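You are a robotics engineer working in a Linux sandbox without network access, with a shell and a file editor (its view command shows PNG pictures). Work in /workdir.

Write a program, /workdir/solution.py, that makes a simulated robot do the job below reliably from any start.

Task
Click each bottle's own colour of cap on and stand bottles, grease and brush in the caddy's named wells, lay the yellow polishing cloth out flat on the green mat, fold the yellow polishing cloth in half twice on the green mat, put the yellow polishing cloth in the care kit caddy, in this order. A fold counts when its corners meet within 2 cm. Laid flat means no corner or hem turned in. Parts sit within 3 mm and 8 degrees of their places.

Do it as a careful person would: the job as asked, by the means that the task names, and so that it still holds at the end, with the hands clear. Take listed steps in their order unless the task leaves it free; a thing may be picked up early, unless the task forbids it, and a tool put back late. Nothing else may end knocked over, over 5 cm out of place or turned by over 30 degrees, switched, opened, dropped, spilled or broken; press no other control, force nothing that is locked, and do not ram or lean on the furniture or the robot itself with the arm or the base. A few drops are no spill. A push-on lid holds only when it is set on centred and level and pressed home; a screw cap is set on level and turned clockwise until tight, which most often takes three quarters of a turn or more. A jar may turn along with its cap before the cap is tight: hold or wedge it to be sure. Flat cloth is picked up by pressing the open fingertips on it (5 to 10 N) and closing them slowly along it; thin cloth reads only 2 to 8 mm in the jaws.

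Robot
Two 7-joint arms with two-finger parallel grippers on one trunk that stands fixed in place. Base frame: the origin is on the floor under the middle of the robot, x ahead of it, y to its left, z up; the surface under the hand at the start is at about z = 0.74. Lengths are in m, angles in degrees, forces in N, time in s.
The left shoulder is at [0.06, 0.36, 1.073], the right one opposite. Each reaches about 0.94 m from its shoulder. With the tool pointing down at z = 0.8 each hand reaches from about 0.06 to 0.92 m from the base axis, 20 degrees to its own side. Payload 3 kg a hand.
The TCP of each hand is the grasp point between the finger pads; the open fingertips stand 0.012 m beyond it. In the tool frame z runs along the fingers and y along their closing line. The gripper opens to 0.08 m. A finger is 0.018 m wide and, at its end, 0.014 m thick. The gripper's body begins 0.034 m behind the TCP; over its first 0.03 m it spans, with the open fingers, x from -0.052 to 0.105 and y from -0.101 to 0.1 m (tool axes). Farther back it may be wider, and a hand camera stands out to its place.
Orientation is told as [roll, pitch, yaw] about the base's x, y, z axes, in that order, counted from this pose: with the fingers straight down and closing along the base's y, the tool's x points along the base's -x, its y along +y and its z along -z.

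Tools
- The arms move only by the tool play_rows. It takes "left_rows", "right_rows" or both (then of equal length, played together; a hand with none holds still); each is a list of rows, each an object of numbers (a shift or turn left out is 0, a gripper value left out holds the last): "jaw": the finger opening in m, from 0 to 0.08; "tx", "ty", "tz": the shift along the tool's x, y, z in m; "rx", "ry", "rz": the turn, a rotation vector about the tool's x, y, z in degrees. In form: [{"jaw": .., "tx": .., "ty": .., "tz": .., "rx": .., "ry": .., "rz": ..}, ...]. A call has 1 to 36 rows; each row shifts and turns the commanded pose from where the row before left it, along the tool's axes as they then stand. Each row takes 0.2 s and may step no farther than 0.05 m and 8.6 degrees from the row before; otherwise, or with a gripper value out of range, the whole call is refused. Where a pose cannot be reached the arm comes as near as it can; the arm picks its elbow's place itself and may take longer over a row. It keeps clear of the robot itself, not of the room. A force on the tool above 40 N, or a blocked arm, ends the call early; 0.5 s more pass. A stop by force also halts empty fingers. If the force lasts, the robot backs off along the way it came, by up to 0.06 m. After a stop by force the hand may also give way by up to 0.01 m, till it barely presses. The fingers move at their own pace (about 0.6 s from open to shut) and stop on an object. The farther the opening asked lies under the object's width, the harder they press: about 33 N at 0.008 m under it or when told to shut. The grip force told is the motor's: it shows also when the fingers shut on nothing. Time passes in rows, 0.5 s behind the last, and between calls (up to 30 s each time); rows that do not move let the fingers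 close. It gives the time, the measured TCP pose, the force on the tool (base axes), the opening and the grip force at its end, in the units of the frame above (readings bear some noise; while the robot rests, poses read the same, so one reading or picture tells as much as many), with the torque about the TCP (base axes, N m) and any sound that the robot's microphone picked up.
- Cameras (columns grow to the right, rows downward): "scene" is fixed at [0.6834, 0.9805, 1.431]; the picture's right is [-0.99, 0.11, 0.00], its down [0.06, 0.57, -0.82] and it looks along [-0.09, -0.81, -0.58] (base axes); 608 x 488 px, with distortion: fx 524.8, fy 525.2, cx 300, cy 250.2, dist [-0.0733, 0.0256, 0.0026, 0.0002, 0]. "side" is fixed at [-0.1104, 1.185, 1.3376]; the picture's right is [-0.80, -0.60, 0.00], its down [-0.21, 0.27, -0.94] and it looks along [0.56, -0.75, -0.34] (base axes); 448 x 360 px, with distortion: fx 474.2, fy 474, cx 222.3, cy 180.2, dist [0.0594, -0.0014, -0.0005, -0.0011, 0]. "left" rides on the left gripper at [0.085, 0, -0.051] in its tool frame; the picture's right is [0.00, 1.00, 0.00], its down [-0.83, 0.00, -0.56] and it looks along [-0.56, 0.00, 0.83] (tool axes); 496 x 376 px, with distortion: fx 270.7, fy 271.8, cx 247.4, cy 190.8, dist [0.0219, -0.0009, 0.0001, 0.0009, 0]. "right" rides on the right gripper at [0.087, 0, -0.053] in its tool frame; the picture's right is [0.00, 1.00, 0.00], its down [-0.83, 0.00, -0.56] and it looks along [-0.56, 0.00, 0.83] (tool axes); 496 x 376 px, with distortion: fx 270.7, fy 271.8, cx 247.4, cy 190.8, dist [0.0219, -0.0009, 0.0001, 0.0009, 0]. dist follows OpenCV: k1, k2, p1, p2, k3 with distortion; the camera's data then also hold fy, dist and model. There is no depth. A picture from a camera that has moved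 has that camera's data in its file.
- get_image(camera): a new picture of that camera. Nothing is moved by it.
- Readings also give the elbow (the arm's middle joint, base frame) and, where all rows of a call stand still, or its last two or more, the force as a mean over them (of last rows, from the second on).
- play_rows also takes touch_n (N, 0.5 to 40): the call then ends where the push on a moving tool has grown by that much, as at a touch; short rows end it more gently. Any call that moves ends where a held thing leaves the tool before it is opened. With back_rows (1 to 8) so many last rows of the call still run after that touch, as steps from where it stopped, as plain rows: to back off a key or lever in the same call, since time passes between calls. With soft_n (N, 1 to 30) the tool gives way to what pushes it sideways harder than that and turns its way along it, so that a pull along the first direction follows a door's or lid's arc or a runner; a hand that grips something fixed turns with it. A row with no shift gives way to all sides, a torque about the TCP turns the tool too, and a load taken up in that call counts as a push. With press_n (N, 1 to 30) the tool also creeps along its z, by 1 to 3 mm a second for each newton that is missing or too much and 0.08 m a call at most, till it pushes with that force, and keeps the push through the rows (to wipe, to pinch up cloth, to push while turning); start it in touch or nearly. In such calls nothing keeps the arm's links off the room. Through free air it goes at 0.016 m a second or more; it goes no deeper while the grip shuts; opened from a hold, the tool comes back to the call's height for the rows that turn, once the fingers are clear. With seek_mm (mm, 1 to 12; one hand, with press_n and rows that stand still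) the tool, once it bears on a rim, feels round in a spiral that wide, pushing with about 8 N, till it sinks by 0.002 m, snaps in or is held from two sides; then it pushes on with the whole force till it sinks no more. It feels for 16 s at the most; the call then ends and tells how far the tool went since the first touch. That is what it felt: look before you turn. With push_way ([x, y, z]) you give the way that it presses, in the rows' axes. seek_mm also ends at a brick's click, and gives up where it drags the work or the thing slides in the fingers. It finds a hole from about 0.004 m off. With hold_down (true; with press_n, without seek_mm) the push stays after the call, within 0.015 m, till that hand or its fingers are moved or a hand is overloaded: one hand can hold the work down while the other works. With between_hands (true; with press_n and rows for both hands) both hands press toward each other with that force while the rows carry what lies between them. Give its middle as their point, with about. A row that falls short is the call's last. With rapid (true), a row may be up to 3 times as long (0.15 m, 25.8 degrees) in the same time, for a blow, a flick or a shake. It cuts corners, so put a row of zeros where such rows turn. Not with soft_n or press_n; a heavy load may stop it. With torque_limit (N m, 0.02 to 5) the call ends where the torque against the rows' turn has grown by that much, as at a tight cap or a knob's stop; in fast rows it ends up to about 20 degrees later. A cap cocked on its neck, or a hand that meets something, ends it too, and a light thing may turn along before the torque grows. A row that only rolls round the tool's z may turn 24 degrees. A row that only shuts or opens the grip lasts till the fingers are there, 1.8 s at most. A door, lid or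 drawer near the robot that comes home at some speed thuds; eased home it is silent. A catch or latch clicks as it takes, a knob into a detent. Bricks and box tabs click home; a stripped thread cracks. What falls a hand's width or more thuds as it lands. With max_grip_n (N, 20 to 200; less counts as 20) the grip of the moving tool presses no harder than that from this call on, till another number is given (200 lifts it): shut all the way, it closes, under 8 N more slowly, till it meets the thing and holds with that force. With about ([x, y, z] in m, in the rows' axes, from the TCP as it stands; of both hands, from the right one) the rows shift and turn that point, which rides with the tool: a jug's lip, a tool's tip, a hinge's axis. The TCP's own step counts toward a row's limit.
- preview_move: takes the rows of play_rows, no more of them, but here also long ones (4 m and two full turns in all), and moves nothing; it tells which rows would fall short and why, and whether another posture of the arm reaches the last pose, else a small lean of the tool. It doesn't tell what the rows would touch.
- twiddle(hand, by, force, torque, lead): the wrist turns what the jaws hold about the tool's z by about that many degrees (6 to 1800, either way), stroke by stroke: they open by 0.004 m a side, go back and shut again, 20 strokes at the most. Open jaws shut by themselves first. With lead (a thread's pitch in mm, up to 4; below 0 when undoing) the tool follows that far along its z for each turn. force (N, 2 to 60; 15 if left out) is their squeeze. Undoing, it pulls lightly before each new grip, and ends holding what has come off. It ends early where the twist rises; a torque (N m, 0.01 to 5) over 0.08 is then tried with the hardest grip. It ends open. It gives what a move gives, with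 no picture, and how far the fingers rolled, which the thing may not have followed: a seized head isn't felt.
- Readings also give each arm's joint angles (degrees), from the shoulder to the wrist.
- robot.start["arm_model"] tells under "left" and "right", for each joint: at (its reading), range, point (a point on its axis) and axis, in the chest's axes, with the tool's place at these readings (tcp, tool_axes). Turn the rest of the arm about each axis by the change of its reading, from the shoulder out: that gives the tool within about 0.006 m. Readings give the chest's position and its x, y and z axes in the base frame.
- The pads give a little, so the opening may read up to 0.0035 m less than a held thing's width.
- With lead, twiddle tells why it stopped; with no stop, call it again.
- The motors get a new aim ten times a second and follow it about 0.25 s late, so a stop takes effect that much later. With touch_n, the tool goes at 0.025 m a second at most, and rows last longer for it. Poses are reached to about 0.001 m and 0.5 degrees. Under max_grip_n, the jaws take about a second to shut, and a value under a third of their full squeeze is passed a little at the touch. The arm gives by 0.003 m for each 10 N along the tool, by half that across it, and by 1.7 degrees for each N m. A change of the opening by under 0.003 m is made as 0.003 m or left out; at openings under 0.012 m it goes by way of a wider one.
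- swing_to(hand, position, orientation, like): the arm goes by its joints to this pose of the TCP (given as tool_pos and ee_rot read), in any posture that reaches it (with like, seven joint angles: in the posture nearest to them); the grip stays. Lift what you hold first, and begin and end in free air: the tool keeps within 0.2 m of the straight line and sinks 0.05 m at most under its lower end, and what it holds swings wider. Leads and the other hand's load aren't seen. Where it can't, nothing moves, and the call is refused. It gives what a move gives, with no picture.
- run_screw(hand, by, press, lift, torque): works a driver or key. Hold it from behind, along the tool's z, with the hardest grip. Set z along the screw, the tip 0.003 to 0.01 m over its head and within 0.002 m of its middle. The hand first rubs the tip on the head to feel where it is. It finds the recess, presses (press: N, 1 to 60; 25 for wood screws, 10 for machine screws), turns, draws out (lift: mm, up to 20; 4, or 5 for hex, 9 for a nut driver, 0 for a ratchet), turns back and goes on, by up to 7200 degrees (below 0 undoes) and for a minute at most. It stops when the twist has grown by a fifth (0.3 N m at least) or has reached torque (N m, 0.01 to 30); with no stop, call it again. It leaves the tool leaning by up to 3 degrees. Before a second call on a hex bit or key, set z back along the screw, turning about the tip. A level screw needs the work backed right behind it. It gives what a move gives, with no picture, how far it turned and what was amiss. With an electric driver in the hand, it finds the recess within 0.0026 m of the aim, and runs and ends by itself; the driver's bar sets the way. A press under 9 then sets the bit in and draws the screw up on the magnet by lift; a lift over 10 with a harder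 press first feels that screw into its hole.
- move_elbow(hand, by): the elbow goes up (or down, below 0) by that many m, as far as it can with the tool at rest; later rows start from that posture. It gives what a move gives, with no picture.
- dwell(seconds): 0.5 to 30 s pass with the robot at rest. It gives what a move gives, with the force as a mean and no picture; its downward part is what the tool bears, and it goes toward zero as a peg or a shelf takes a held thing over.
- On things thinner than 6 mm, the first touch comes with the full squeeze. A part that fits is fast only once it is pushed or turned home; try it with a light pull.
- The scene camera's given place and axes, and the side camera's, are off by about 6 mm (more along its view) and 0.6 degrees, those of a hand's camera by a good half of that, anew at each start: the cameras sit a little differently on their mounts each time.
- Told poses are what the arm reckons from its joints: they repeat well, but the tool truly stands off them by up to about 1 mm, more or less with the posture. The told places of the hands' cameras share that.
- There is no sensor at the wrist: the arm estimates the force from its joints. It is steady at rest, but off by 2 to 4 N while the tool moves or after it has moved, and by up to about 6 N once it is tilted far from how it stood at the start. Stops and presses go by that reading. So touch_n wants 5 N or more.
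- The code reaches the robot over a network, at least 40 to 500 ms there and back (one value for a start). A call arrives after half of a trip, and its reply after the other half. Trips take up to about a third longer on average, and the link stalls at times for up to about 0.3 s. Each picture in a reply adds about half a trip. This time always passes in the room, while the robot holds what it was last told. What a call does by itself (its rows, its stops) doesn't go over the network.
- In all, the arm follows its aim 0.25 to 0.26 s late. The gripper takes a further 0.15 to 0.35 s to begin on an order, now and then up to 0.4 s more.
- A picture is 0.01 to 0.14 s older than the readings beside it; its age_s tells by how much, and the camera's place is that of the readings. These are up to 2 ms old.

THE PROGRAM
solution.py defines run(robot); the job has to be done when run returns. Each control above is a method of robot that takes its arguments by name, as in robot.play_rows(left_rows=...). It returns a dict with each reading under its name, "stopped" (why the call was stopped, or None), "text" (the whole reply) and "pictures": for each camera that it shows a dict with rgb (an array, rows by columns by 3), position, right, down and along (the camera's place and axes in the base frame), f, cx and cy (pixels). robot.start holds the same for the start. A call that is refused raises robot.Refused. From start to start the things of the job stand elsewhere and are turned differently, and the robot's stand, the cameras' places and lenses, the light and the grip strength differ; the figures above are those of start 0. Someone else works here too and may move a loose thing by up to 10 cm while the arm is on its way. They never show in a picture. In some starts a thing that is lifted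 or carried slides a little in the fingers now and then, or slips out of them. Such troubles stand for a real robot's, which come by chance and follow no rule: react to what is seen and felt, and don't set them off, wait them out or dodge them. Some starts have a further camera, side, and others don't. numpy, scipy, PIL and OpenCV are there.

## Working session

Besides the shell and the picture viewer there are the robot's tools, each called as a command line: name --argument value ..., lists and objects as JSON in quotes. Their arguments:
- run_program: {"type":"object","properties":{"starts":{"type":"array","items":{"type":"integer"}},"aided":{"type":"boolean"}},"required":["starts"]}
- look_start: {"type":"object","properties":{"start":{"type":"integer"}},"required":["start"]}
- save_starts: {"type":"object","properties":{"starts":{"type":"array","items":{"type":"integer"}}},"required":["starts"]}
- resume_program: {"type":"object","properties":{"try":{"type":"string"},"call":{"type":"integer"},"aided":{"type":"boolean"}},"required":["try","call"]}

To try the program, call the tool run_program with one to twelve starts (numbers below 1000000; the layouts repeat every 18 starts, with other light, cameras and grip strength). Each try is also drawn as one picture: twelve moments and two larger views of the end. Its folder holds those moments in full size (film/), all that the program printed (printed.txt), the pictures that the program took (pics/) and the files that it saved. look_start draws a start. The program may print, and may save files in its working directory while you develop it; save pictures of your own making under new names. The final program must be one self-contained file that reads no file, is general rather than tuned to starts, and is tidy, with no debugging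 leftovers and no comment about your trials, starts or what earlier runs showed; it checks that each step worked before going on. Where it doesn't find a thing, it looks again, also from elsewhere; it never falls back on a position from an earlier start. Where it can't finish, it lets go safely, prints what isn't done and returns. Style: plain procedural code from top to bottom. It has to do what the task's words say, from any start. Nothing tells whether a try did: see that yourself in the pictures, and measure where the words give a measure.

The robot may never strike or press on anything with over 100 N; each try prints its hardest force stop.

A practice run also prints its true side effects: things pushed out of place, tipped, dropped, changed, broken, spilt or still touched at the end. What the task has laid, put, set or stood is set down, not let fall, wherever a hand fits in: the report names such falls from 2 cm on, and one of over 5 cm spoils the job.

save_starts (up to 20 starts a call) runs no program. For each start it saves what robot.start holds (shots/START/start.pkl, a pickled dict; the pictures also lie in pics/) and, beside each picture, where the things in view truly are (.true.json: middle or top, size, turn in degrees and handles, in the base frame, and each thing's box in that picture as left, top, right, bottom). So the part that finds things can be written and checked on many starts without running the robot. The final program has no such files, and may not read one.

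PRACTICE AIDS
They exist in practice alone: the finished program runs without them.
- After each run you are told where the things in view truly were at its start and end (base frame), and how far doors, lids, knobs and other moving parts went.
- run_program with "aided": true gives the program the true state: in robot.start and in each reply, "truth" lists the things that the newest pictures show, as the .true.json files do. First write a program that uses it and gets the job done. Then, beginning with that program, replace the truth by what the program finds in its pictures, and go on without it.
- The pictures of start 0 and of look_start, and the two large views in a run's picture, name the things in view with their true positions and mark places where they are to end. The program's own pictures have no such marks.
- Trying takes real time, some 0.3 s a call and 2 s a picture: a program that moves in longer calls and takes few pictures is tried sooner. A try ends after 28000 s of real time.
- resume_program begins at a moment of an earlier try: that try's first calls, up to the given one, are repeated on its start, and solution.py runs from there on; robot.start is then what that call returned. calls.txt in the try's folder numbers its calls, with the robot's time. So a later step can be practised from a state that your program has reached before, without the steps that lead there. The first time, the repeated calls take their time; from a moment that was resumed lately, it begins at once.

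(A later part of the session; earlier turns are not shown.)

```bash
cd /workdir && cat runs/016_start1/out.txt | head -150 && wc -l src/*.py
```

```text
calibrate (left) t 182.2 #0
spread_cloth () t 206.9 #5
  see_cloth () t 206.9 #5
   -> cloth(0.0208,True,[([-0.425, -0.44], 0.57), ([-0.371, -0.218], 0.14), ([-0.414, -0.198], 0.24), ([-0.434, -0.227], 0.04), ([-0.48, -0.276], 0.71)])
  take_one_corner (cloth(0.0208,True,[([-0.425, -0.44], 0.57), ([-0.371, -0.218], 0.14), ([-0.414, -0.198], 0.24), ([-0.434, -0.227], 0.04), ([-0.48, -0.276], 0.71)])) t 210.5 #6
    pinch (right,[0.5852, -0.1525, 0.752, 92.9826, -0.0, 0.0],corner([-0.48, -0.276],0.71)) t 210.5 #6
      width 0.0026 z 0.7551
    lay_by_one (right,[0.9986, 0.052]) t 223.1 #7
  see_cloth () t 241.9 #7
   -> cloth(0.0160,False,[([-0.067, 0.037], 0.7), ([-0.116, 0.085], 0.11), ([-0.253, 0.017], 0.8)])
  take_second_corner (cloth(0.0160,False,[([-0.067, 0.037], 0.7), ([-0.116, 0.085], 0.11), ([-0.253, 0.017], 0.8)])) t 245.4 #8
    pinch (left,[0.6312, 0.344, 0.754, -93.8561, -0.0, -0.0],corner([-0.067, 0.037],0.70)) t 245.4 #8
      width 0.0038 z 0.7588
    lay_by_two () t 263.0 #9
      taut 0.211 -> 0.293 [(0.0032, [-0.4, -2.7, 0.5]), (0.0026, [-0.2, 3.2, 0.8])] True
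      plan_lay (0.2852) -> ([0.6423, 0.3123],315.0000,-135.0000,{left:-135.0000,right:225.0000}) t 273.7 #10
     -> 0.2852
    release (left) t 285.5 #10
  see_cloth () t 290.4 #10
   -> cloth(0.0222,False,[([-0.019, -0.129], 0.11), ([0.011, -0.111], 0.06), ([0.024, -0.062], 0.07), ([-0.01, -0.049], 0.01), ([-0.152, 0.071], 0.9)])
  take_second_corner (cloth(0.0222,False,[([-0.019, -0.129], 0.11), ([0.011, -0.111], 0.06), ([0.024, -0.062], 0.07), ([-0.01, -0.049], 0.01), ([-0.152, 0.071], 0.9)])) t 295.5 #11
    pinch (left,[0.5683, 0.3129, 0.754, -73.2943, 0.0, -0.0],corner([-0.152, 0.071],0.90)) t 295.5 #11
      width 0.0023 z 0.756
    lay_by_two () t 307.9 #12
      taut 0.172 -> 0.207 [(0.0023, [-1.3, -2.0, -0.9]), (0.0026, [-0.9, 1.7, 0.3])] True
      plan_lay (0.1989) -> ([0.6592, 0.3292],135.0000,-135.0000,{left:-135.0000,right:225.0000}) t 315.6 #13
     -> 0.1989
    release (left,right) t 328.1 #13
  see_cloth () t 337.2 #13
   -> cloth(0.0376,True,[([-0.112, -0.083], 0.23), ([-0.051, -0.111], 0.67), ([0.033, 0.141], 0.01), ([-0.165, 0.183], 0.34), ([-0.198, 0.158], 0.47), ([-0.18, -0.0], 0.78)])
  take_one_corner (cloth(0.0376,True,[([-0.112, -0.083], 0.23), ([-0.051, -0.111], 0.67), ([0.033, 0.141], 0.01), ([-0.165, 0.183], 0.34), ([-0.198, 0.158], 0.47), ([-0.18, -0.0], 0.78)])) t 354.4 #16
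    pinch (right,[0.5871, 0.272, 0.756, 187.0815, 19.8474, 2.4656],corner([-0.18, -0.0],0.78)) t 354.4 #16
      width 0.0017 z 0.7579
    lay_by_one (right,[0.1378, 0.9905]) t 369.9 #17
  see_cloth () t 385.6 #17
   -> cloth(0.0325,False,[([-0.129, -0.077], 0.15), ([-0.048, 0.148], 0.07), ([-0.109, 0.149], 0.15), ([-0.289, 0.03], 0.4)])
  take_second_corner (cloth(0.0325,False,[([-0.129, -0.077], 0.15), ([-0.048, 0.148], 0.07), ([-0.109, 0.149], 0.15), ([-0.289, 0.03], 0.4)])) t 390.0 #18
    pinch (left,[0.5016, 0.2067, 0.754, -41.3119, 15.0225, -13.2032],corner([-0.289, 0.03],0.40)) t 390.0 #18
      width 0.0029 z 0.7572
    lay_by_two () t 407.6 #19
      taut 0.146 -> 0.173 [(0.0029, [1.5, -2.0, 0.1]), (0.0017, [-2.7, 0.9, -0.1])] True
      plan_lay (0.1654) -> ([0.6677, 0.3377],315.0000,-135.0000,{left:-135.0000,right:45.0000}) t 414.8 #20
      ! 420.3 ['right hand out of reach, approached as far as the arm can: row 21 (row 21: the arm would meet the other arm; short by 0.008 m and 4.0 degrees)']
Trying again: an arm fell short.
recover () t 420.3 #20
  release (right) t 423.9 #20
  lay_by_one (left,[0.9483, -0.3173]) t 427.4 #20
  release (left) t 444.9 #20
spread_cloth () t 448.4 #20
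  see_cloth () t 448.4 #20
   -> cloth(0.0315,True,[([-0.246, -0.144], 0.18), ([-0.093, -0.161], 0.34), ([0.016, -0.116], 0.0), ([0.021, -0.089], 0.17), ([-0.04, 0.015], 0.04), ([-0.053, 0.036], 0.77)])
  take_one_corner (cloth(0.0315,True,[([-0.246, -0.144], 0.18), ([-0.093, -0.161], 0.34), ([0.016, -0.116], 0.0), ([0.021, -0.089], 0.17), ([-0.04, 0.015], 0.04), ([-0.053, 0.036], 0.77)])) t 450.3 #21
    pinch (left,[0.6567, 0.3539, 0.754, 26.7326, 0.0, 0.0],corner([-0.053, 0.036],0.77)) t 450.3 #21
      width 0.0029 z 0.7573
    lay_by_one (left,[0.4498, -0.8931]) t 460.9 #22
    release (left) t 480.4 #22
  see_cloth () t 484.1 #22
    ! 485.6 ['left hand out of reach, approached as far as the arm can: row 1']
   -> cloth(0.0436,True,[([-0.027, -0.191], 0.28), ([0.052, -0.013], 0.69), ([-0.094, 0.015], 0.83), ([-0.264, -0.132], 0.49)])
  pinch (right,[0.6267, 0.1169, 0.752, 85.7366, 0.0, 0.0],corner([-0.264, -0.132],0.49)) t 492.5 #23
    width 0.0026 z 0.7559
  pinch (left,[0.6414, 0.3087, 0.754, -94.2634, -0.0, -0.0],corner([-0.094, 0.015],0.83)) t 508.1 #24
    width 0.0023 z 0.7562
  lay_by_two () t 524.6 #25
    taut 0.192 -> 0.224 [(0.0023, [-0.3, -2.4, -0.8]), (0.0026, [-0.9, 2.7, -0.2])] True
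    plan_lay (0.2155) -> ([0.6592, 0.3292],135.0000,-135.0000,{left:-135.0000,right:45.0000}) t 531.9 #26
   -> 0.2155
  release (left,right) t 544.3 #26
  see_cloth () t 548.1 #26
   -> cloth(0.0576,True,[([-0.198, -0.126], 0.53), ([-0.129, -0.105], 0.0), ([0.058, -0.09], 0.32), ([0.027, 0.132], 0.4), ([-0.199, 0.128], 0.59)])
  pinch (right,[0.6564, 0.1696, 0.755, -14.6963, 9.6728, -2.537],corner([-0.198, -0.126],0.53)) t 561.2 #29
    width 0.0023 z 0.7569
  pinch (left,[0.4968, 0.3375, 0.754, -44.6963, 0.0, -0.0],corner([-0.199, 0.128],0.59)) t 576.4 #30
    width 0.0029 z 0.7569
  lay_by_two () t 586.3 #31
    taut 0.232 -> 0.261 [(0.0029, [0.9, -2.4, -0.4]), (0.0023, [-3.0, -0.1, 0.4])] True
    plan_lay (0.2533) -> ([0.6592, 0.3292],135.0000,-135.0000,{left:-135.0000,right:225.0000}) t 593.5 #32
    ! 600.8 ['stops so far: 1, the hardest at 40 N', 'stopped in row 30 (right hand): the force on the tool passed its limit at 40 N (the readings are from after the stop); the commanded pose is now the m']
Trying again: stopped in row 30 (right hand): the force on the tool passed its limit at 40 N (the readings are from after the stop); the commanded pose is now the measured one.
recover () t 600.8 #32
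  ! 604.1 ['stops so far: 1, the hardest at 40 N']
  release (right) t 604.1 #32
    ! 606.0 ['stops so far: 1, the hardest at 40 N']
    ! 607.6 ['stops so far: 1, the hardest at 40 N']
  lay_by_one (left,[0.9542, -0.2991]) t 607.6 #32
    ! 612.9 ['stops so far: 1, the hardest at 40 N']
    ! 617.7 ['stops so far: 1, the hardest at 40 N']
    ! 624.8 ['stops so far: 1, the hardest at 40 N']
  ! 626.0 ['stops so far: 1, the hardest at 40 N']
  release (left) t 626.0 #32
    ! 627.7 ['stops so far: 1, the hardest at 40 N']
    ! 629.8 ['stops so far: 1, the hardest at 40 N']
spread_cloth () t 629.8 #32
  see_cloth () t 629.8 #32
    ! 631.9 ['stops so far: 1, the hardest at 40 N']
   -> cloth(0.0291,True,[([-0.213, -0.156], 0.13), ([-0.073, -0.173], 0.17), ([0.048, -0.049], 0.7), ([-0.028, 0.016], 0.68), ([-0.24, -0.107], 0.05), ([-0.257, -0.129], 0.09)])
  take_one_corner (cloth(0.0291,True,[([-0.213, -0.156], 0.13), ([-0.073, -0.173], 0.17), ([0.048, -0.049], 0.7), ([-0.028, 0.016], 0.68), ([-0.24, -0.107], 0.05), ([-0.257, -0.129], 0.09)])) t 631.9 #33
    pinch (left,[0.7692, 0.3664, 0.754, -38.5603, 0.0, -0.0],corner([0.048, -0.049],0.70)) t 631.9 #33
      ! 635.5 ['stops so far: 1, the hardest at 40 N']
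      ! 637.6 ['stops so far: 1, the hardest at 40 N']
      ! 641.3 ['stops so far: 1, the hardest at 40 N']
      ! 643.0 ['stops so far: 1, the hardest at 40 N']
      width 0.0029 z 0.7576
    lay_by_one (left,[-0.6233, -0.782]) t 643.0 #34
      ! 651.0 ['stops so far: 1, the hardest at 40 N']
      ! 653.8 ['stops so far: 1, the hardest at 40 N']
      ! 660.9 ['stops so far: 1, the hardest at 40 N']
    release (left) t 660.9 #34
      ! 663.1 ['stops so far: 1, the hardest at 40 N']
      ! 665.2 ['stops so far: 1, the hardest at 40 N']
  see_cloth () t 665.2 #34
    ! 666.9 ['left hand out of reach, approached as far as the arm can: row 1', 'stops so far: 1, the hardest at 40 N']
    ! 673.8 ['stops so far: 1, the hardest at 40 N']
   -> cloth(0.0339,True,[([-0.265, -0.125], 0.57), ([-0.213, -0.173], 0.6), ([0.051, -0.055], 0.94), ([-0.044, 0.039], 0.36)])
  pinch (right,[0.6734, 0.1238, 0.754, -53.4953, 0.0, -0.0],corner([-0.213, -0.173],0.60)) t 673.8 #35
    ! 676.9 ['stops so far: 1, the hardest at 40 N']
    ! 681.0 ['stops so far: 1, the hardest at 40 N']
    ! 683.1 ['stops so far: 1, the hardest at 40 N']
    ! 687.2 ['stops so far: 1, the hardest at 40 N']
    ! 689.3 ['stops so far: 1, the hardest at 40 N']
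    width 0.0067 z 0.756
  pinch (left,[0.6641, 0.3638, 0.754, -83.4953, 0.0, -0.0],corner([-0.044, 0.039],0.36)) t 689.3 #36
    ! 692.6 ['stops so far: 1, the hardest at 40 N']
    ! 694.8 ['stops so far: 1, the hardest at 40 N']
    ! 698.7 ['stops so far: 1, the hardest at 40 N']
    ! 704.6 ['stops so far: 1, the hardest at 40 N']
    width 0.0035 z 0.7566
  lay_by_two () t 704.6 #37
    ! 708.3 ['stops so far: 1, the hardest at 40 N']
    ! 711.5 ['stops so far: 1, the hardest at 40 N']
    taut 0.229 -> 0.253 [(0.0035, [0.0, -4.0, -0.8]), (0.0067, [-1.0, 0.9, 0.6])] True
    plan_lay (0.2452) -> ([0.6592, 0.3292],135.0000,-135.0000,{left:-135.0000,right:225.0000}) t 711.5 #38
    ! 720.3 ['stops so far: 1, the hardest at 40 N']
Trying again: an arm fell short.
Traceback (most recent call last):
  File "solution.py", line 1502, in run
    try: (resumed if STATE else _run)(r)
         ~~~~~~~~~~~~~~~~~~~~~~~~~~~~^^^
  File "solution.py", line 1497, in resumed
    exec(RESUME)
    ~~~~^^^^^^^^
  File "<string>", line 1, in <module>
  File "solution.py", line 1440, in pack_cloth
    persist(spread_cloth)
    ~~~~~~~^^^^^^^^^^^^^^
  File "solution.py", line 1415, in persist
    raise Trouble('it failed five times')
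<run_path>.Trouble: it failed five times
{'right': array([ 1.1982646 , -0.75065407, -2.80459652, -0.35052866, -0.18890562,
       -0.02610292]), 'left': array([-0.92077149, -0.45032097,  1.36324931, -0.17164588, -0.14608484,
    65 src/dev.py
    74 src/p0_head.py
   308 src/p1_motion.py
   380 src/p2_vision.py
   322 src/p3_parts.py
   293 src/p4_cloth.py
    63 src/p5_run.py
     2 src/state.py
  1507 total
```

```bash
cd /workdir && cat src/p0_head.py src/p1_motion.py
```

```text
"""Packs a bicycle care kit: caps the bottles, fills the caddy, then spreads, folds and stows the cloth.

A pose is [x, y, z, yaw, lean_x, lean_y]: the TCP, the turn about the fingers, and the level
direction in which the fingers lean, with the lean in degrees as its length.
"""
import itertools

import cv2
import numpy as np
from scipy.optimize import least_squares
from scipy.spatial.transform import Rotation

HANDS = ('left', 'right')
OTHER = {'left': 'right', 'right': 'left'}
TABLE = 0.74
MAT_TOP = TABLE + 0.002
TRAVEL_Z, CARRY_Z = TABLE + 0.16, TABLE + 0.22

# The robot: link lengths, and the hand as boxes (x, y and z limits in tool axes).
UPPER_ARM, FOREARM, WRIST_OFFSET, HAND_LENGTH = 0.3266, 0.3928, 0.088, 0.207
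REACH = 0.703
TIP = 0.012
FINGERS_DOWN = np.diag([-1.0, 1.0, -1.0])
CAMERA_AT, SIGHT_LINE = np.array([0.086, 0.0, -0.052]), np.array([-0.36, 0.0, 0.933])
HAND_BOXES = np.array([[[-0.035, 0.035], [-0.102, 0.102], [-0.11, -0.034]],
                       [[-0.053, 0.0], [-0.03, 0.03], [-0.11, -0.034]],
                       [[0.0, 0.106], [-0.025, 0.025], [-0.11, -0.036]],
                       [[-0.06, 0.06], [-0.06, 0.06], [-0.28, -0.11]]])

# The things of the job. A label is its u, v and z on the caddy, its length and its breadth.
MAT_SIZE = np.array([0.44, 0.325])
CADDY_SIZE, CADDY_TOP, CADDY_FLOOR = np.array([0.18, 0.268]), TABLE + 0.022, TABLE + 0.004
LABELS = np.array([[0.0697, -0.0529, CADDY_TOP, 0.0238, 0.0106], [0.0251, -0.0529, CADDY_TOP, 0.0374, 0.0093],
                   [-0.0217, -0.0527, CADDY_TOP, 0.0373, 0.0072], [-0.0665, -0.0526, CADDY_TOP, 0.0371, 0.0084],
                   [-0.0006, 0.0452, CADDY_FLOOR, 0.051, 0.011]])
WELLS = {'brush': (-0.0669, -0.0944), 'grease': (-0.0221, -0.0946), 'wash': (0.0248, -0.0948), 'oil': (0.0678, -0.095)}
TRAY = (0.0, 0.044)
BOTTLES = ('oil', 'wash')
CAP_RADIUS, CAP_HEIGHT = 0.0095, 0.02
CAP_SECTIONS = [(True, [(0.0, CAP_RADIUS), (CAP_HEIGHT, CAP_RADIUS)])]
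PARTS = {
    'oil': {'colour': 'blue', 'seat': 0.072, 'sections': [
        (True, [(0.0, 0.0145), (0.027, 0.0145)]), (False, [(0.027, 0.0145), (0.052, 0.0145)]),
        (True, [(0.052, 0.0145), (0.064, 0.0145), (0.072, 0.007)]), (False, [(0.072, 0.006), (0.078, 0.006), (0.088, 0.002)])]},
    'wash': {'colour': 'green', 'seat': 0.082, 'sections': [
        (True, [(0.0, 0.0175), (0.028, 0.0175)]), (False, [(0.028, 0.0175), (0.061, 0.0175)]),
        (True, [(0.061, 0.0175), (0.074, 0.0175), (0.082, 0.007)]), (False, [(0.082, 0.006), (0.088, 0.006), (0.098, 0.002)])]},
    'oil cap': {'colour': 'blue', 'sections': CAP_SECTIONS},
    'wash cap': {'colour': 'green', 'sections': CAP_SECTIONS},
    'brush': {'colour': 'wood', 'sections': [(False, [(0.0, 0.01), (0.02, 0.01)]), (True, [(0.02, 0.01), (0.036, 0.01)])]},
    'grease': {'colour': 'light', 'sections': [(False, [(0.0, 0.02), (0.038, 0.02)]), (True, [(0.038, 0.02)])]}}

# Places to look at on the bench (u, v), and from how far.
LOOKOUTS = ((-0.3, 0.04, 0.38), (-0.29, -0.26, 0.38), (-0.08, -0.05, 0.38), (-0.45, -0.3, 0.3), (-0.45, 0.02, 0.3),
            (-0.27, -0.15, 0.26), (-0.27, 0.08, 0.26), (-0.27, -0.36, 0.26), (0.05, 0.0, 0.38))
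CLOTH_LOOKOUTS = ((-0.42, -0.3), (-0.08, 0.0), (-0.3, 0.0), (0.1, 0.0), (-0.2, -0.3))

# The cloth: its side, how high a hand hangs it by a corner, and how it is pinched.
SIDE, HANG = 0.26, 0.37
PINCH_JAW, PINCH_INSET, PINCH_LEAST = 0.04, 0.018, 0.0006
# The way of two hands that lay it out: how far beyond its middle they are, and how high.
LAY_PATH = ((-0.165, 0.27), (-0.105, 0.225), (0.1, 0.035), (0.125, TIP + 0.004))

TRIES, SPREAD_TRIES = 5, 12

robot = None
readings = {}      # the newest value of every reading
aims = {}          # hand -> the pose it was last sent to
mounts = {}        # hand -> correction of its camera's place and turn
world = {}         # what has been found on the bench


class Trouble(Exception):
    """A step did not go as planned; the caller looks again and retries."""


# ---------------------------------------------------------------- geometry

def heading(angle):
    return np.array([np.cos(np.radians(angle)), np.sin(np.radians(angle))])


def angle_of(vector):
    return np.degrees(np.arctan2(vector[1], vector[0]))


def wrap(angle, period=360.0):
    return (angle + period / 2) % period - period / 2


def unit(vector):
    return vector / max(np.linalg.norm(vector), 1e-9)


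def distance(a, b):
    """Level distance between two points."""
    return float(np.hypot(a[0] - b[0], a[1] - b[1]))


def at_height(point, z):
    return np.array([point[0], point[1], z])


def make_pose(point, yaw, lean=(0.0, 0.0)):
    return np.array([*point, yaw, *lean], float)


def tilted(point, yaw, tilt):
    """A pose that leans about the fingers' closing line; a tilt above 0 points them away from the camera."""
    return make_pose(point, yaw, tilt * heading(yaw))


def shifted(pose, dx=0.0, dy=0.0, dz=0.0):
    return pose + [dx, dy, dz, 0, 0, 0]


def tool_axes(pose):
    lean = Rotation.from_rotvec([pose[5], -pose[4], 0.0], degrees=True)
    return (lean * Rotation.from_rotvec([0.0, 0.0, pose[3]], degrees=True)).as_matrix() @ FINGERS_DOWN


def measured(hand):
    """The TCP and the tool's axes as they read."""
    turn = Rotation.from_euler('xyz', readings[hand + '_ee_rot'], degrees=True).as_matrix()
    return np.array(readings[hand + '_tool_pos']), turn @ FINGERS_DOWN


def measured_pose(hand):
    """The pose as it reads, with the yaw unwrapped the way the wrist is wound."""
    point, axes = measured(hand)
    lean = unit(axes[:2, 2]) * np.degrees(np.arccos(np.clip(-axes[2, 2], -1, 1)))
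    yaw = angle_of(-(tool_axes(make_pose(point, 0, lean)) @ FINGERS_DOWN).T @ axes[:, 0])
    joints = readings[hand + '_joint angles']
    wound = (joints[6] - joints[0] - joints[2]) * (1 if hand == 'left' else -1)
    return make_pose(point, wound + wrap(yaw - wound), lean)


def bench_point(u, v, z=TABLE):
    """Bench axes start at the mat's middle: u runs away from the caddy, v away from the wall."""
    return at_height(world['mat'] + u * heading(world['mat_yaw']) + v * heading(world['mat_yaw'] + 90), z)


def bench_coords(points):
    axes = np.array([heading(world['mat_yaw']), heading(world['mat_yaw'] + 90)])
    return (np.asarray(points)[..., :2] - world['mat']) @ axes.T


# ---------------------------------------------------------------- what an arm can do

def shoulder(hand):
    return np.array(readings['chest position']) + world['shoulders'][hand]


def bearing(hand, point):
    return angle_of(point[:2] - shoulder(hand)[:2])


def wrist_of(hand, point, axes):
    flange = point - HAND_LENGTH * axes[:, 2]
    arm = unit(flange - shoulder(hand))
    return flange - WRIST_OFFSET * unit(arm - (arm @ axes[:, 2]) * axes[:, 2])


def can_reach(hand, pose):
    stretch = np.linalg.norm(wrist_of(hand, pose[:3], tool_axes(pose)) - shoulder(hand))
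    twist = (pose[3] - bearing(hand, pose)) * (1 if hand == 'left' else -1)
    return 0.22 < stretch <= REACH + 1e-3 and -200 <= twist <= 105


def lean_needed(hand, point):
    """The least outward lean of the fingers with which the arm reaches a point, or None."""
    leans = np.arange(0.0, 47.0, 1.0)
    cos, sin = np.cos(np.radians(leans)), np.sin(np.radians(leans))
    out = distance(point, shoulder(hand)) - WRIST_OFFSET * cos - HAND_LENGTH * sin
    up = point[2] - shoulder(hand)[2] + HAND_LENGTH * cos - WRIST_OFFSET * sin
    fits = np.hypot(out, up) <= REACH
    return float(leans[fits.argmax()]) if fits.any() else None


def reaching(hand, point, yaw, least=0.0):
    """A pose at a point, leaning outward as far as the reach demands."""
    lean = lean_needed(hand, point)
    return make_pose(point, yaw, max(46.0 if lean is None else lean, least) * heading(bearing(hand, point)))


def yaw_choices(hand, point, yaw, period=180):
    """The yaws, a period apart, that the wrist can take at a point."""
    side = 1 if hand == 'left' else -1
    first = bearing(hand, point) + wrap(yaw - bearing(hand, point))
    return [y for y in first + np.arange(-360, 361, period) if -200 <= (y - bearing(hand, point)) * side <= 105]


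def hand_boxes(jaw):
    finger = [[[-0.009, 0.009], [jaw / 2, jaw / 2 + 0.014], [-0.01, TIP]],
              [[-0.011, 0.011], [jaw / 2, jaw / 2 + 0.027], [-0.034, -0.01]]]
    twin = [[x, [-y[1], -y[0]], z] for x, y, z in finger]
    return np.concatenate([HAND_BOXES, finger, twin])


def box_corners(pose, boxes):
    corners = np.array([corner for box in boxes for corner in itertools.product(*box)])
    return pose[:3] + corners @ tool_axes(pose).T


def gap_to_points(pose, boxes, points):
    if not len(points):
        return 1.0
    local = ((points - pose[:3]) @ tool_axes(pose))[:, None, :]
    outside = np.maximum(np.maximum(boxes[:, :, 0] - local, local - boxes[:, :, 1]), 0)
    return float(np.linalg.norm(outside, axis=2).min())


def room_gap(pose, jaw=0.08, points=()):
    """The hand's least distance from the wall, the bench top (its fingers aside) and the points."""
    body = box_corners(pose, HAND_BOXES)
    return min(body[:, 2].min() - MAT_TOP, bench_coords(body)[:, 1].min() - world['wall'] - 0.01,
               gap_to_points(pose, hand_boxes(jaw), points))


def best_pose(hand, point, yaws, jaw, points, tilts=(0,), under=()):
    """The cost and the pose of the easiest way to have the TCP at a point, come from above; None if there is none."""
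    points = points[np.linalg.norm(points[:, :2] - point[:2], axis=1) < 0.17]
    options = []
    for tilt, wanted in itertools.product(tilts, yaws):
        for yaw in yaw_choices(hand, point, wanted, 360):
            pose = tilted(point + [0, 0, 1e-4 * abs(tilt)], yaw, tilt)
            if can_reach(hand, pose) and can_reach(hand, shifted(pose, dz=0.12)) and gap_to_points(pose, HAND_BOXES, under) > 0.002:
                gap = room_gap(pose, jaw, points)
                if gap > 0.003 and unhindered(hand, pose) and unhindered(hand, shifted(pose, dz=0.12)):
                    cost = (abs(yaw - bearing(hand, point)) + 0.3 * abs(yaw - aims[hand][3])) / 120 + abs(tilt) / 10
                    options.append((cost + 150 * max(0.02 - gap, 0), pose))
    return min(options, key=lambda option: option[0], default=None)


def arm_spheres(hand, pose):
    """The arm, elbow up, as spheres: rows of x, y, z and radius."""
    axes, start = tool_axes(pose), shoulder(hand)
    wrist = wrist_of(hand, pose[:3], axes)
    span = min(np.linalg.norm(wrist - start), UPPER_ARM + FOREARM - 1e-3)
    along = unit(wrist - start)
    ahead = (span ** 2 + UPPER_ARM ** 2 - FOREARM ** 2) / (2 * span)
    elbow = start + along * ahead + unit([0, 0, 1] - along * along[2]) * np.sqrt(max(UPPER_ARM ** 2 - ahead ** 2, 0))
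    spheres = [[*p, 0.075] for p in np.linspace(start, elbow, 4)] + [[*p, 0.07] for p in np.linspace(elbow, wrist, 7)]
    for x, y, z, radius in ((0, 0, -0.26, 0.06), (0, 0, -0.2, 0.06), (0, 0, -0.135, 0.06), (0, -0.07, -0.07, 0.042),
                            (0, 0, -0.07, 0.052), (0, 0.07, -0.07, 0.042), (0.088, 0, -0.06, 0.028), (0, 0, -0.01, 0.03)):
        spheres.append([*(pose[:3] + axes @ [x, y, z]), radius])
    return np.array(spheres)


def arms_gap(poses):
    a, b = (arm_spheres(hand, poses[hand]) for hand in HANDS)
    return float((np.linalg.norm(a[:, None, :3] - b[:, :3], axis=2) - a[:, 3:] - b[:, 3]).min())


# ---------------------------------------------------------------- moving

def call(control, **arguments):
    try:
        reply = getattr(robot, control)(**arguments)
    except robot.Refused as refusal:
        raise Trouble(f'{control} was refused: {refusal}')
    readings.update({name: value for name, value in reply.items() if name != 'pictures'})
    return reply


def rows_through(hand, poses):
    point, axes = measured(hand)
    rows = []
    for pose in poses:
        next_axes = tool_axes(pose)
        step = [*(axes.T @ (pose[:3] - point)), *Rotation.from_matrix(axes.T @ next_axes).as_rotvec(degrees=True)]
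        rows.append(dict(zip(('tx', 'ty', 'tz', 'rx', 'ry', 'rz'), map(float, step))))
        point, axes = pose[:3], next_axes
    return rows


def miss(hand, pose):
    """How far the hand stands from a pose, a degree counting as 2 mm."""
    point, axes = measured(hand)
    turn = Rotation.from_matrix(axes.T @ tool_axes(pose)).magnitude()
    return np.linalg.norm(point - pose[:3]) + 0.002 * np.degrees(turn)


def move_hands(paths, step=0.04, turn=7.0, jaw=None, rest=0, **options):
    """Moves one or both hands through their waypoints. Tells whether a touch that was asked for ended it."""
    now = {hand: aims[hand] if miss(hand, aims[hand]) < 0.003 else measured_pose(hand) for hand in paths}
    poses = {hand: [] for hand in paths}
    for waypoints in zip(*paths.values()):
        legs = [goal - now[hand] for hand, goal in zip(paths, waypoints)]
        count = max(max(np.linalg.norm(leg[:3]) / step, (abs(leg[3]) + np.linalg.norm(leg[4:])) / turn) for leg in legs)
        count = max(1, int(np.ceil(count - 1e-6)))
        for hand, goal in zip(paths, waypoints):
            poses[hand] += list(np.linspace(now[hand], goal, count + 1)[1:])
            now[hand] = goal
    for hand in paths:
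        poses[hand] += [now[hand]] * rest
    while any(poses.values()):
        rows = {hand + '_rows': rows_through(hand, poses[hand][:36]) for hand in paths}
        for hand in paths:
            if jaw is not None:
                rows[hand + '_rows'][0]['jaw'] = float(jaw)
            aims[hand], poses[hand] = poses[hand][:36][-1], poses[hand][36:]
        stopped = call('play_rows', **rows, **options)['stopped']
        if stopped or any(miss(hand, aims[hand]) > 0.012 for hand in paths):
            aims.update({hand: measured_pose(hand) for hand in paths})
            if stopped and 'as much as was asked' in stopped:
                return True
            raise Trouble(stopped or 'an arm fell short')
    return False


def move(hand, *waypoints, **options):
    return move_hands({hand: waypoints}, **options)


def set_jaws(hands, jaw, **options):
    """Opens or shuts the fingers where the hands stand."""
    stopped = call('play_rows', **{hand + '_rows': [{'jaw': float(jaw)}, {}] for hand in hands}, **options)['stopped']
    if stopped and jaw == 0:
        aims.update({hand: measured_pose(hand) for hand in hands})
        raise Trouble(stopped)


def width(hand):
    return readings[hand + '_width']


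def lifted(hand, pose, z):
    """The same pose, no lower than z, leaning more if the reach demands it."""
    raised = make_pose(at_height(pose, max(pose[2], z)), pose[3], pose[4:])
    return raised if can_reach(hand, raised) else reaching(hand, raised[:3], pose[3])


def path_gap(hand, waypoints):
    """How near a hand's arm comes to the other one on its way through some poses."""
    path = np.concatenate([np.linspace(a, b, 6)[1:] for a, b in zip([aims[hand]] + waypoints, waypoints)])
    return min(arms_gap({hand: pose, OTHER[hand]: aims[OTHER[hand]]}) for pose in path)


def unhindered(hand, pose):
    """Whether a pose is clear of the other arm, if that one holds the cloth and so can't make way."""
    return OTHER[hand] not in world['pinched'] or arms_gap({hand: pose, OTHER[hand]: aims[OTHER[hand]]}) > 0.02


def make_way(hand, waypoints):
    if OTHER[hand] not in world['pinched'] and path_gap(hand, waypoints) < 0.07:
        park(OTHER[hand], [aims[hand]] + waypoints)


def travel(hand, goal, z=TRAVEL_Z, **options):
    """Up, across above everything on the bench and round the other arm, and down to the goal."""
    raise_elbow(hand)
    legs = [lifted(hand, aims[hand], z), lifted(hand, goal, z), goal]
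    if distance(aims[hand], goal) < 0.02 and abs(aims[hand][3] - goal[3]) < 10:
        legs = [goal]
    make_way(hand, legs)
    if len(legs) > 1 and path_gap(hand, legs) < 0.02:
        middle = (legs[0] + legs[1]) / 2
        bends = [shifted(middle, *(aside * unit((middle - aims[OTHER[hand]])[:2]))) for aside in (0.0, 0.06, 0.12, 0.2, 0.3)]
        routes = [[legs[0], lifted(hand, bend, z), *legs[1:]] for bend in bends if lean_needed(hand, bend) is not None]
        legs = max(routes or [legs], key=lambda route: min(path_gap(hand, route), 0.03))
    starts = [aims[hand]] + legs
    move(hand, *([leg for leg, start in zip(legs, starts) if np.abs(leg - start).max() > 1e-4] or [goal]), **options)


def park(hand, others):
    """Takes a hand back near its shoulder, clear of the wall and of the poses that the other hand is to take."""
    options = []
    for angle, span in itertools.product(range(-75, 76, 15), (0.3, 0.38)):
        pose = make_pose(at_height(shoulder(hand)[:2] + span * heading(angle), TABLE + 0.36), angle)
        gap = min(arms_gap({hand: pose, OTHER[hand]: other}) for other in others)
        options.append((min(gap, 0.16) - 5 * max(0.07 - room_gap(pose), 0) - 0.03 * distance(pose, aims[hand]) - 2e-4 * abs(angle), pose))
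    goal = max(options, key=lambda option: option[0])[1]
    if miss(hand, goal) > 0.02:
        move(hand, lifted(hand, aims[hand], TRAVEL_Z + 0.05), goal)
        raise_elbow(hand)


def raise_elbow(hand):
    """Undoes the sideways drift of the elbow that turns of the wrist bring about."""
    if abs(readings[hand + '_joint angles'][2]) > 45 and aims[hand][2] > TRAVEL_Z - 0.05:
        call('move_elbow', hand=hand, by=0.3)
```

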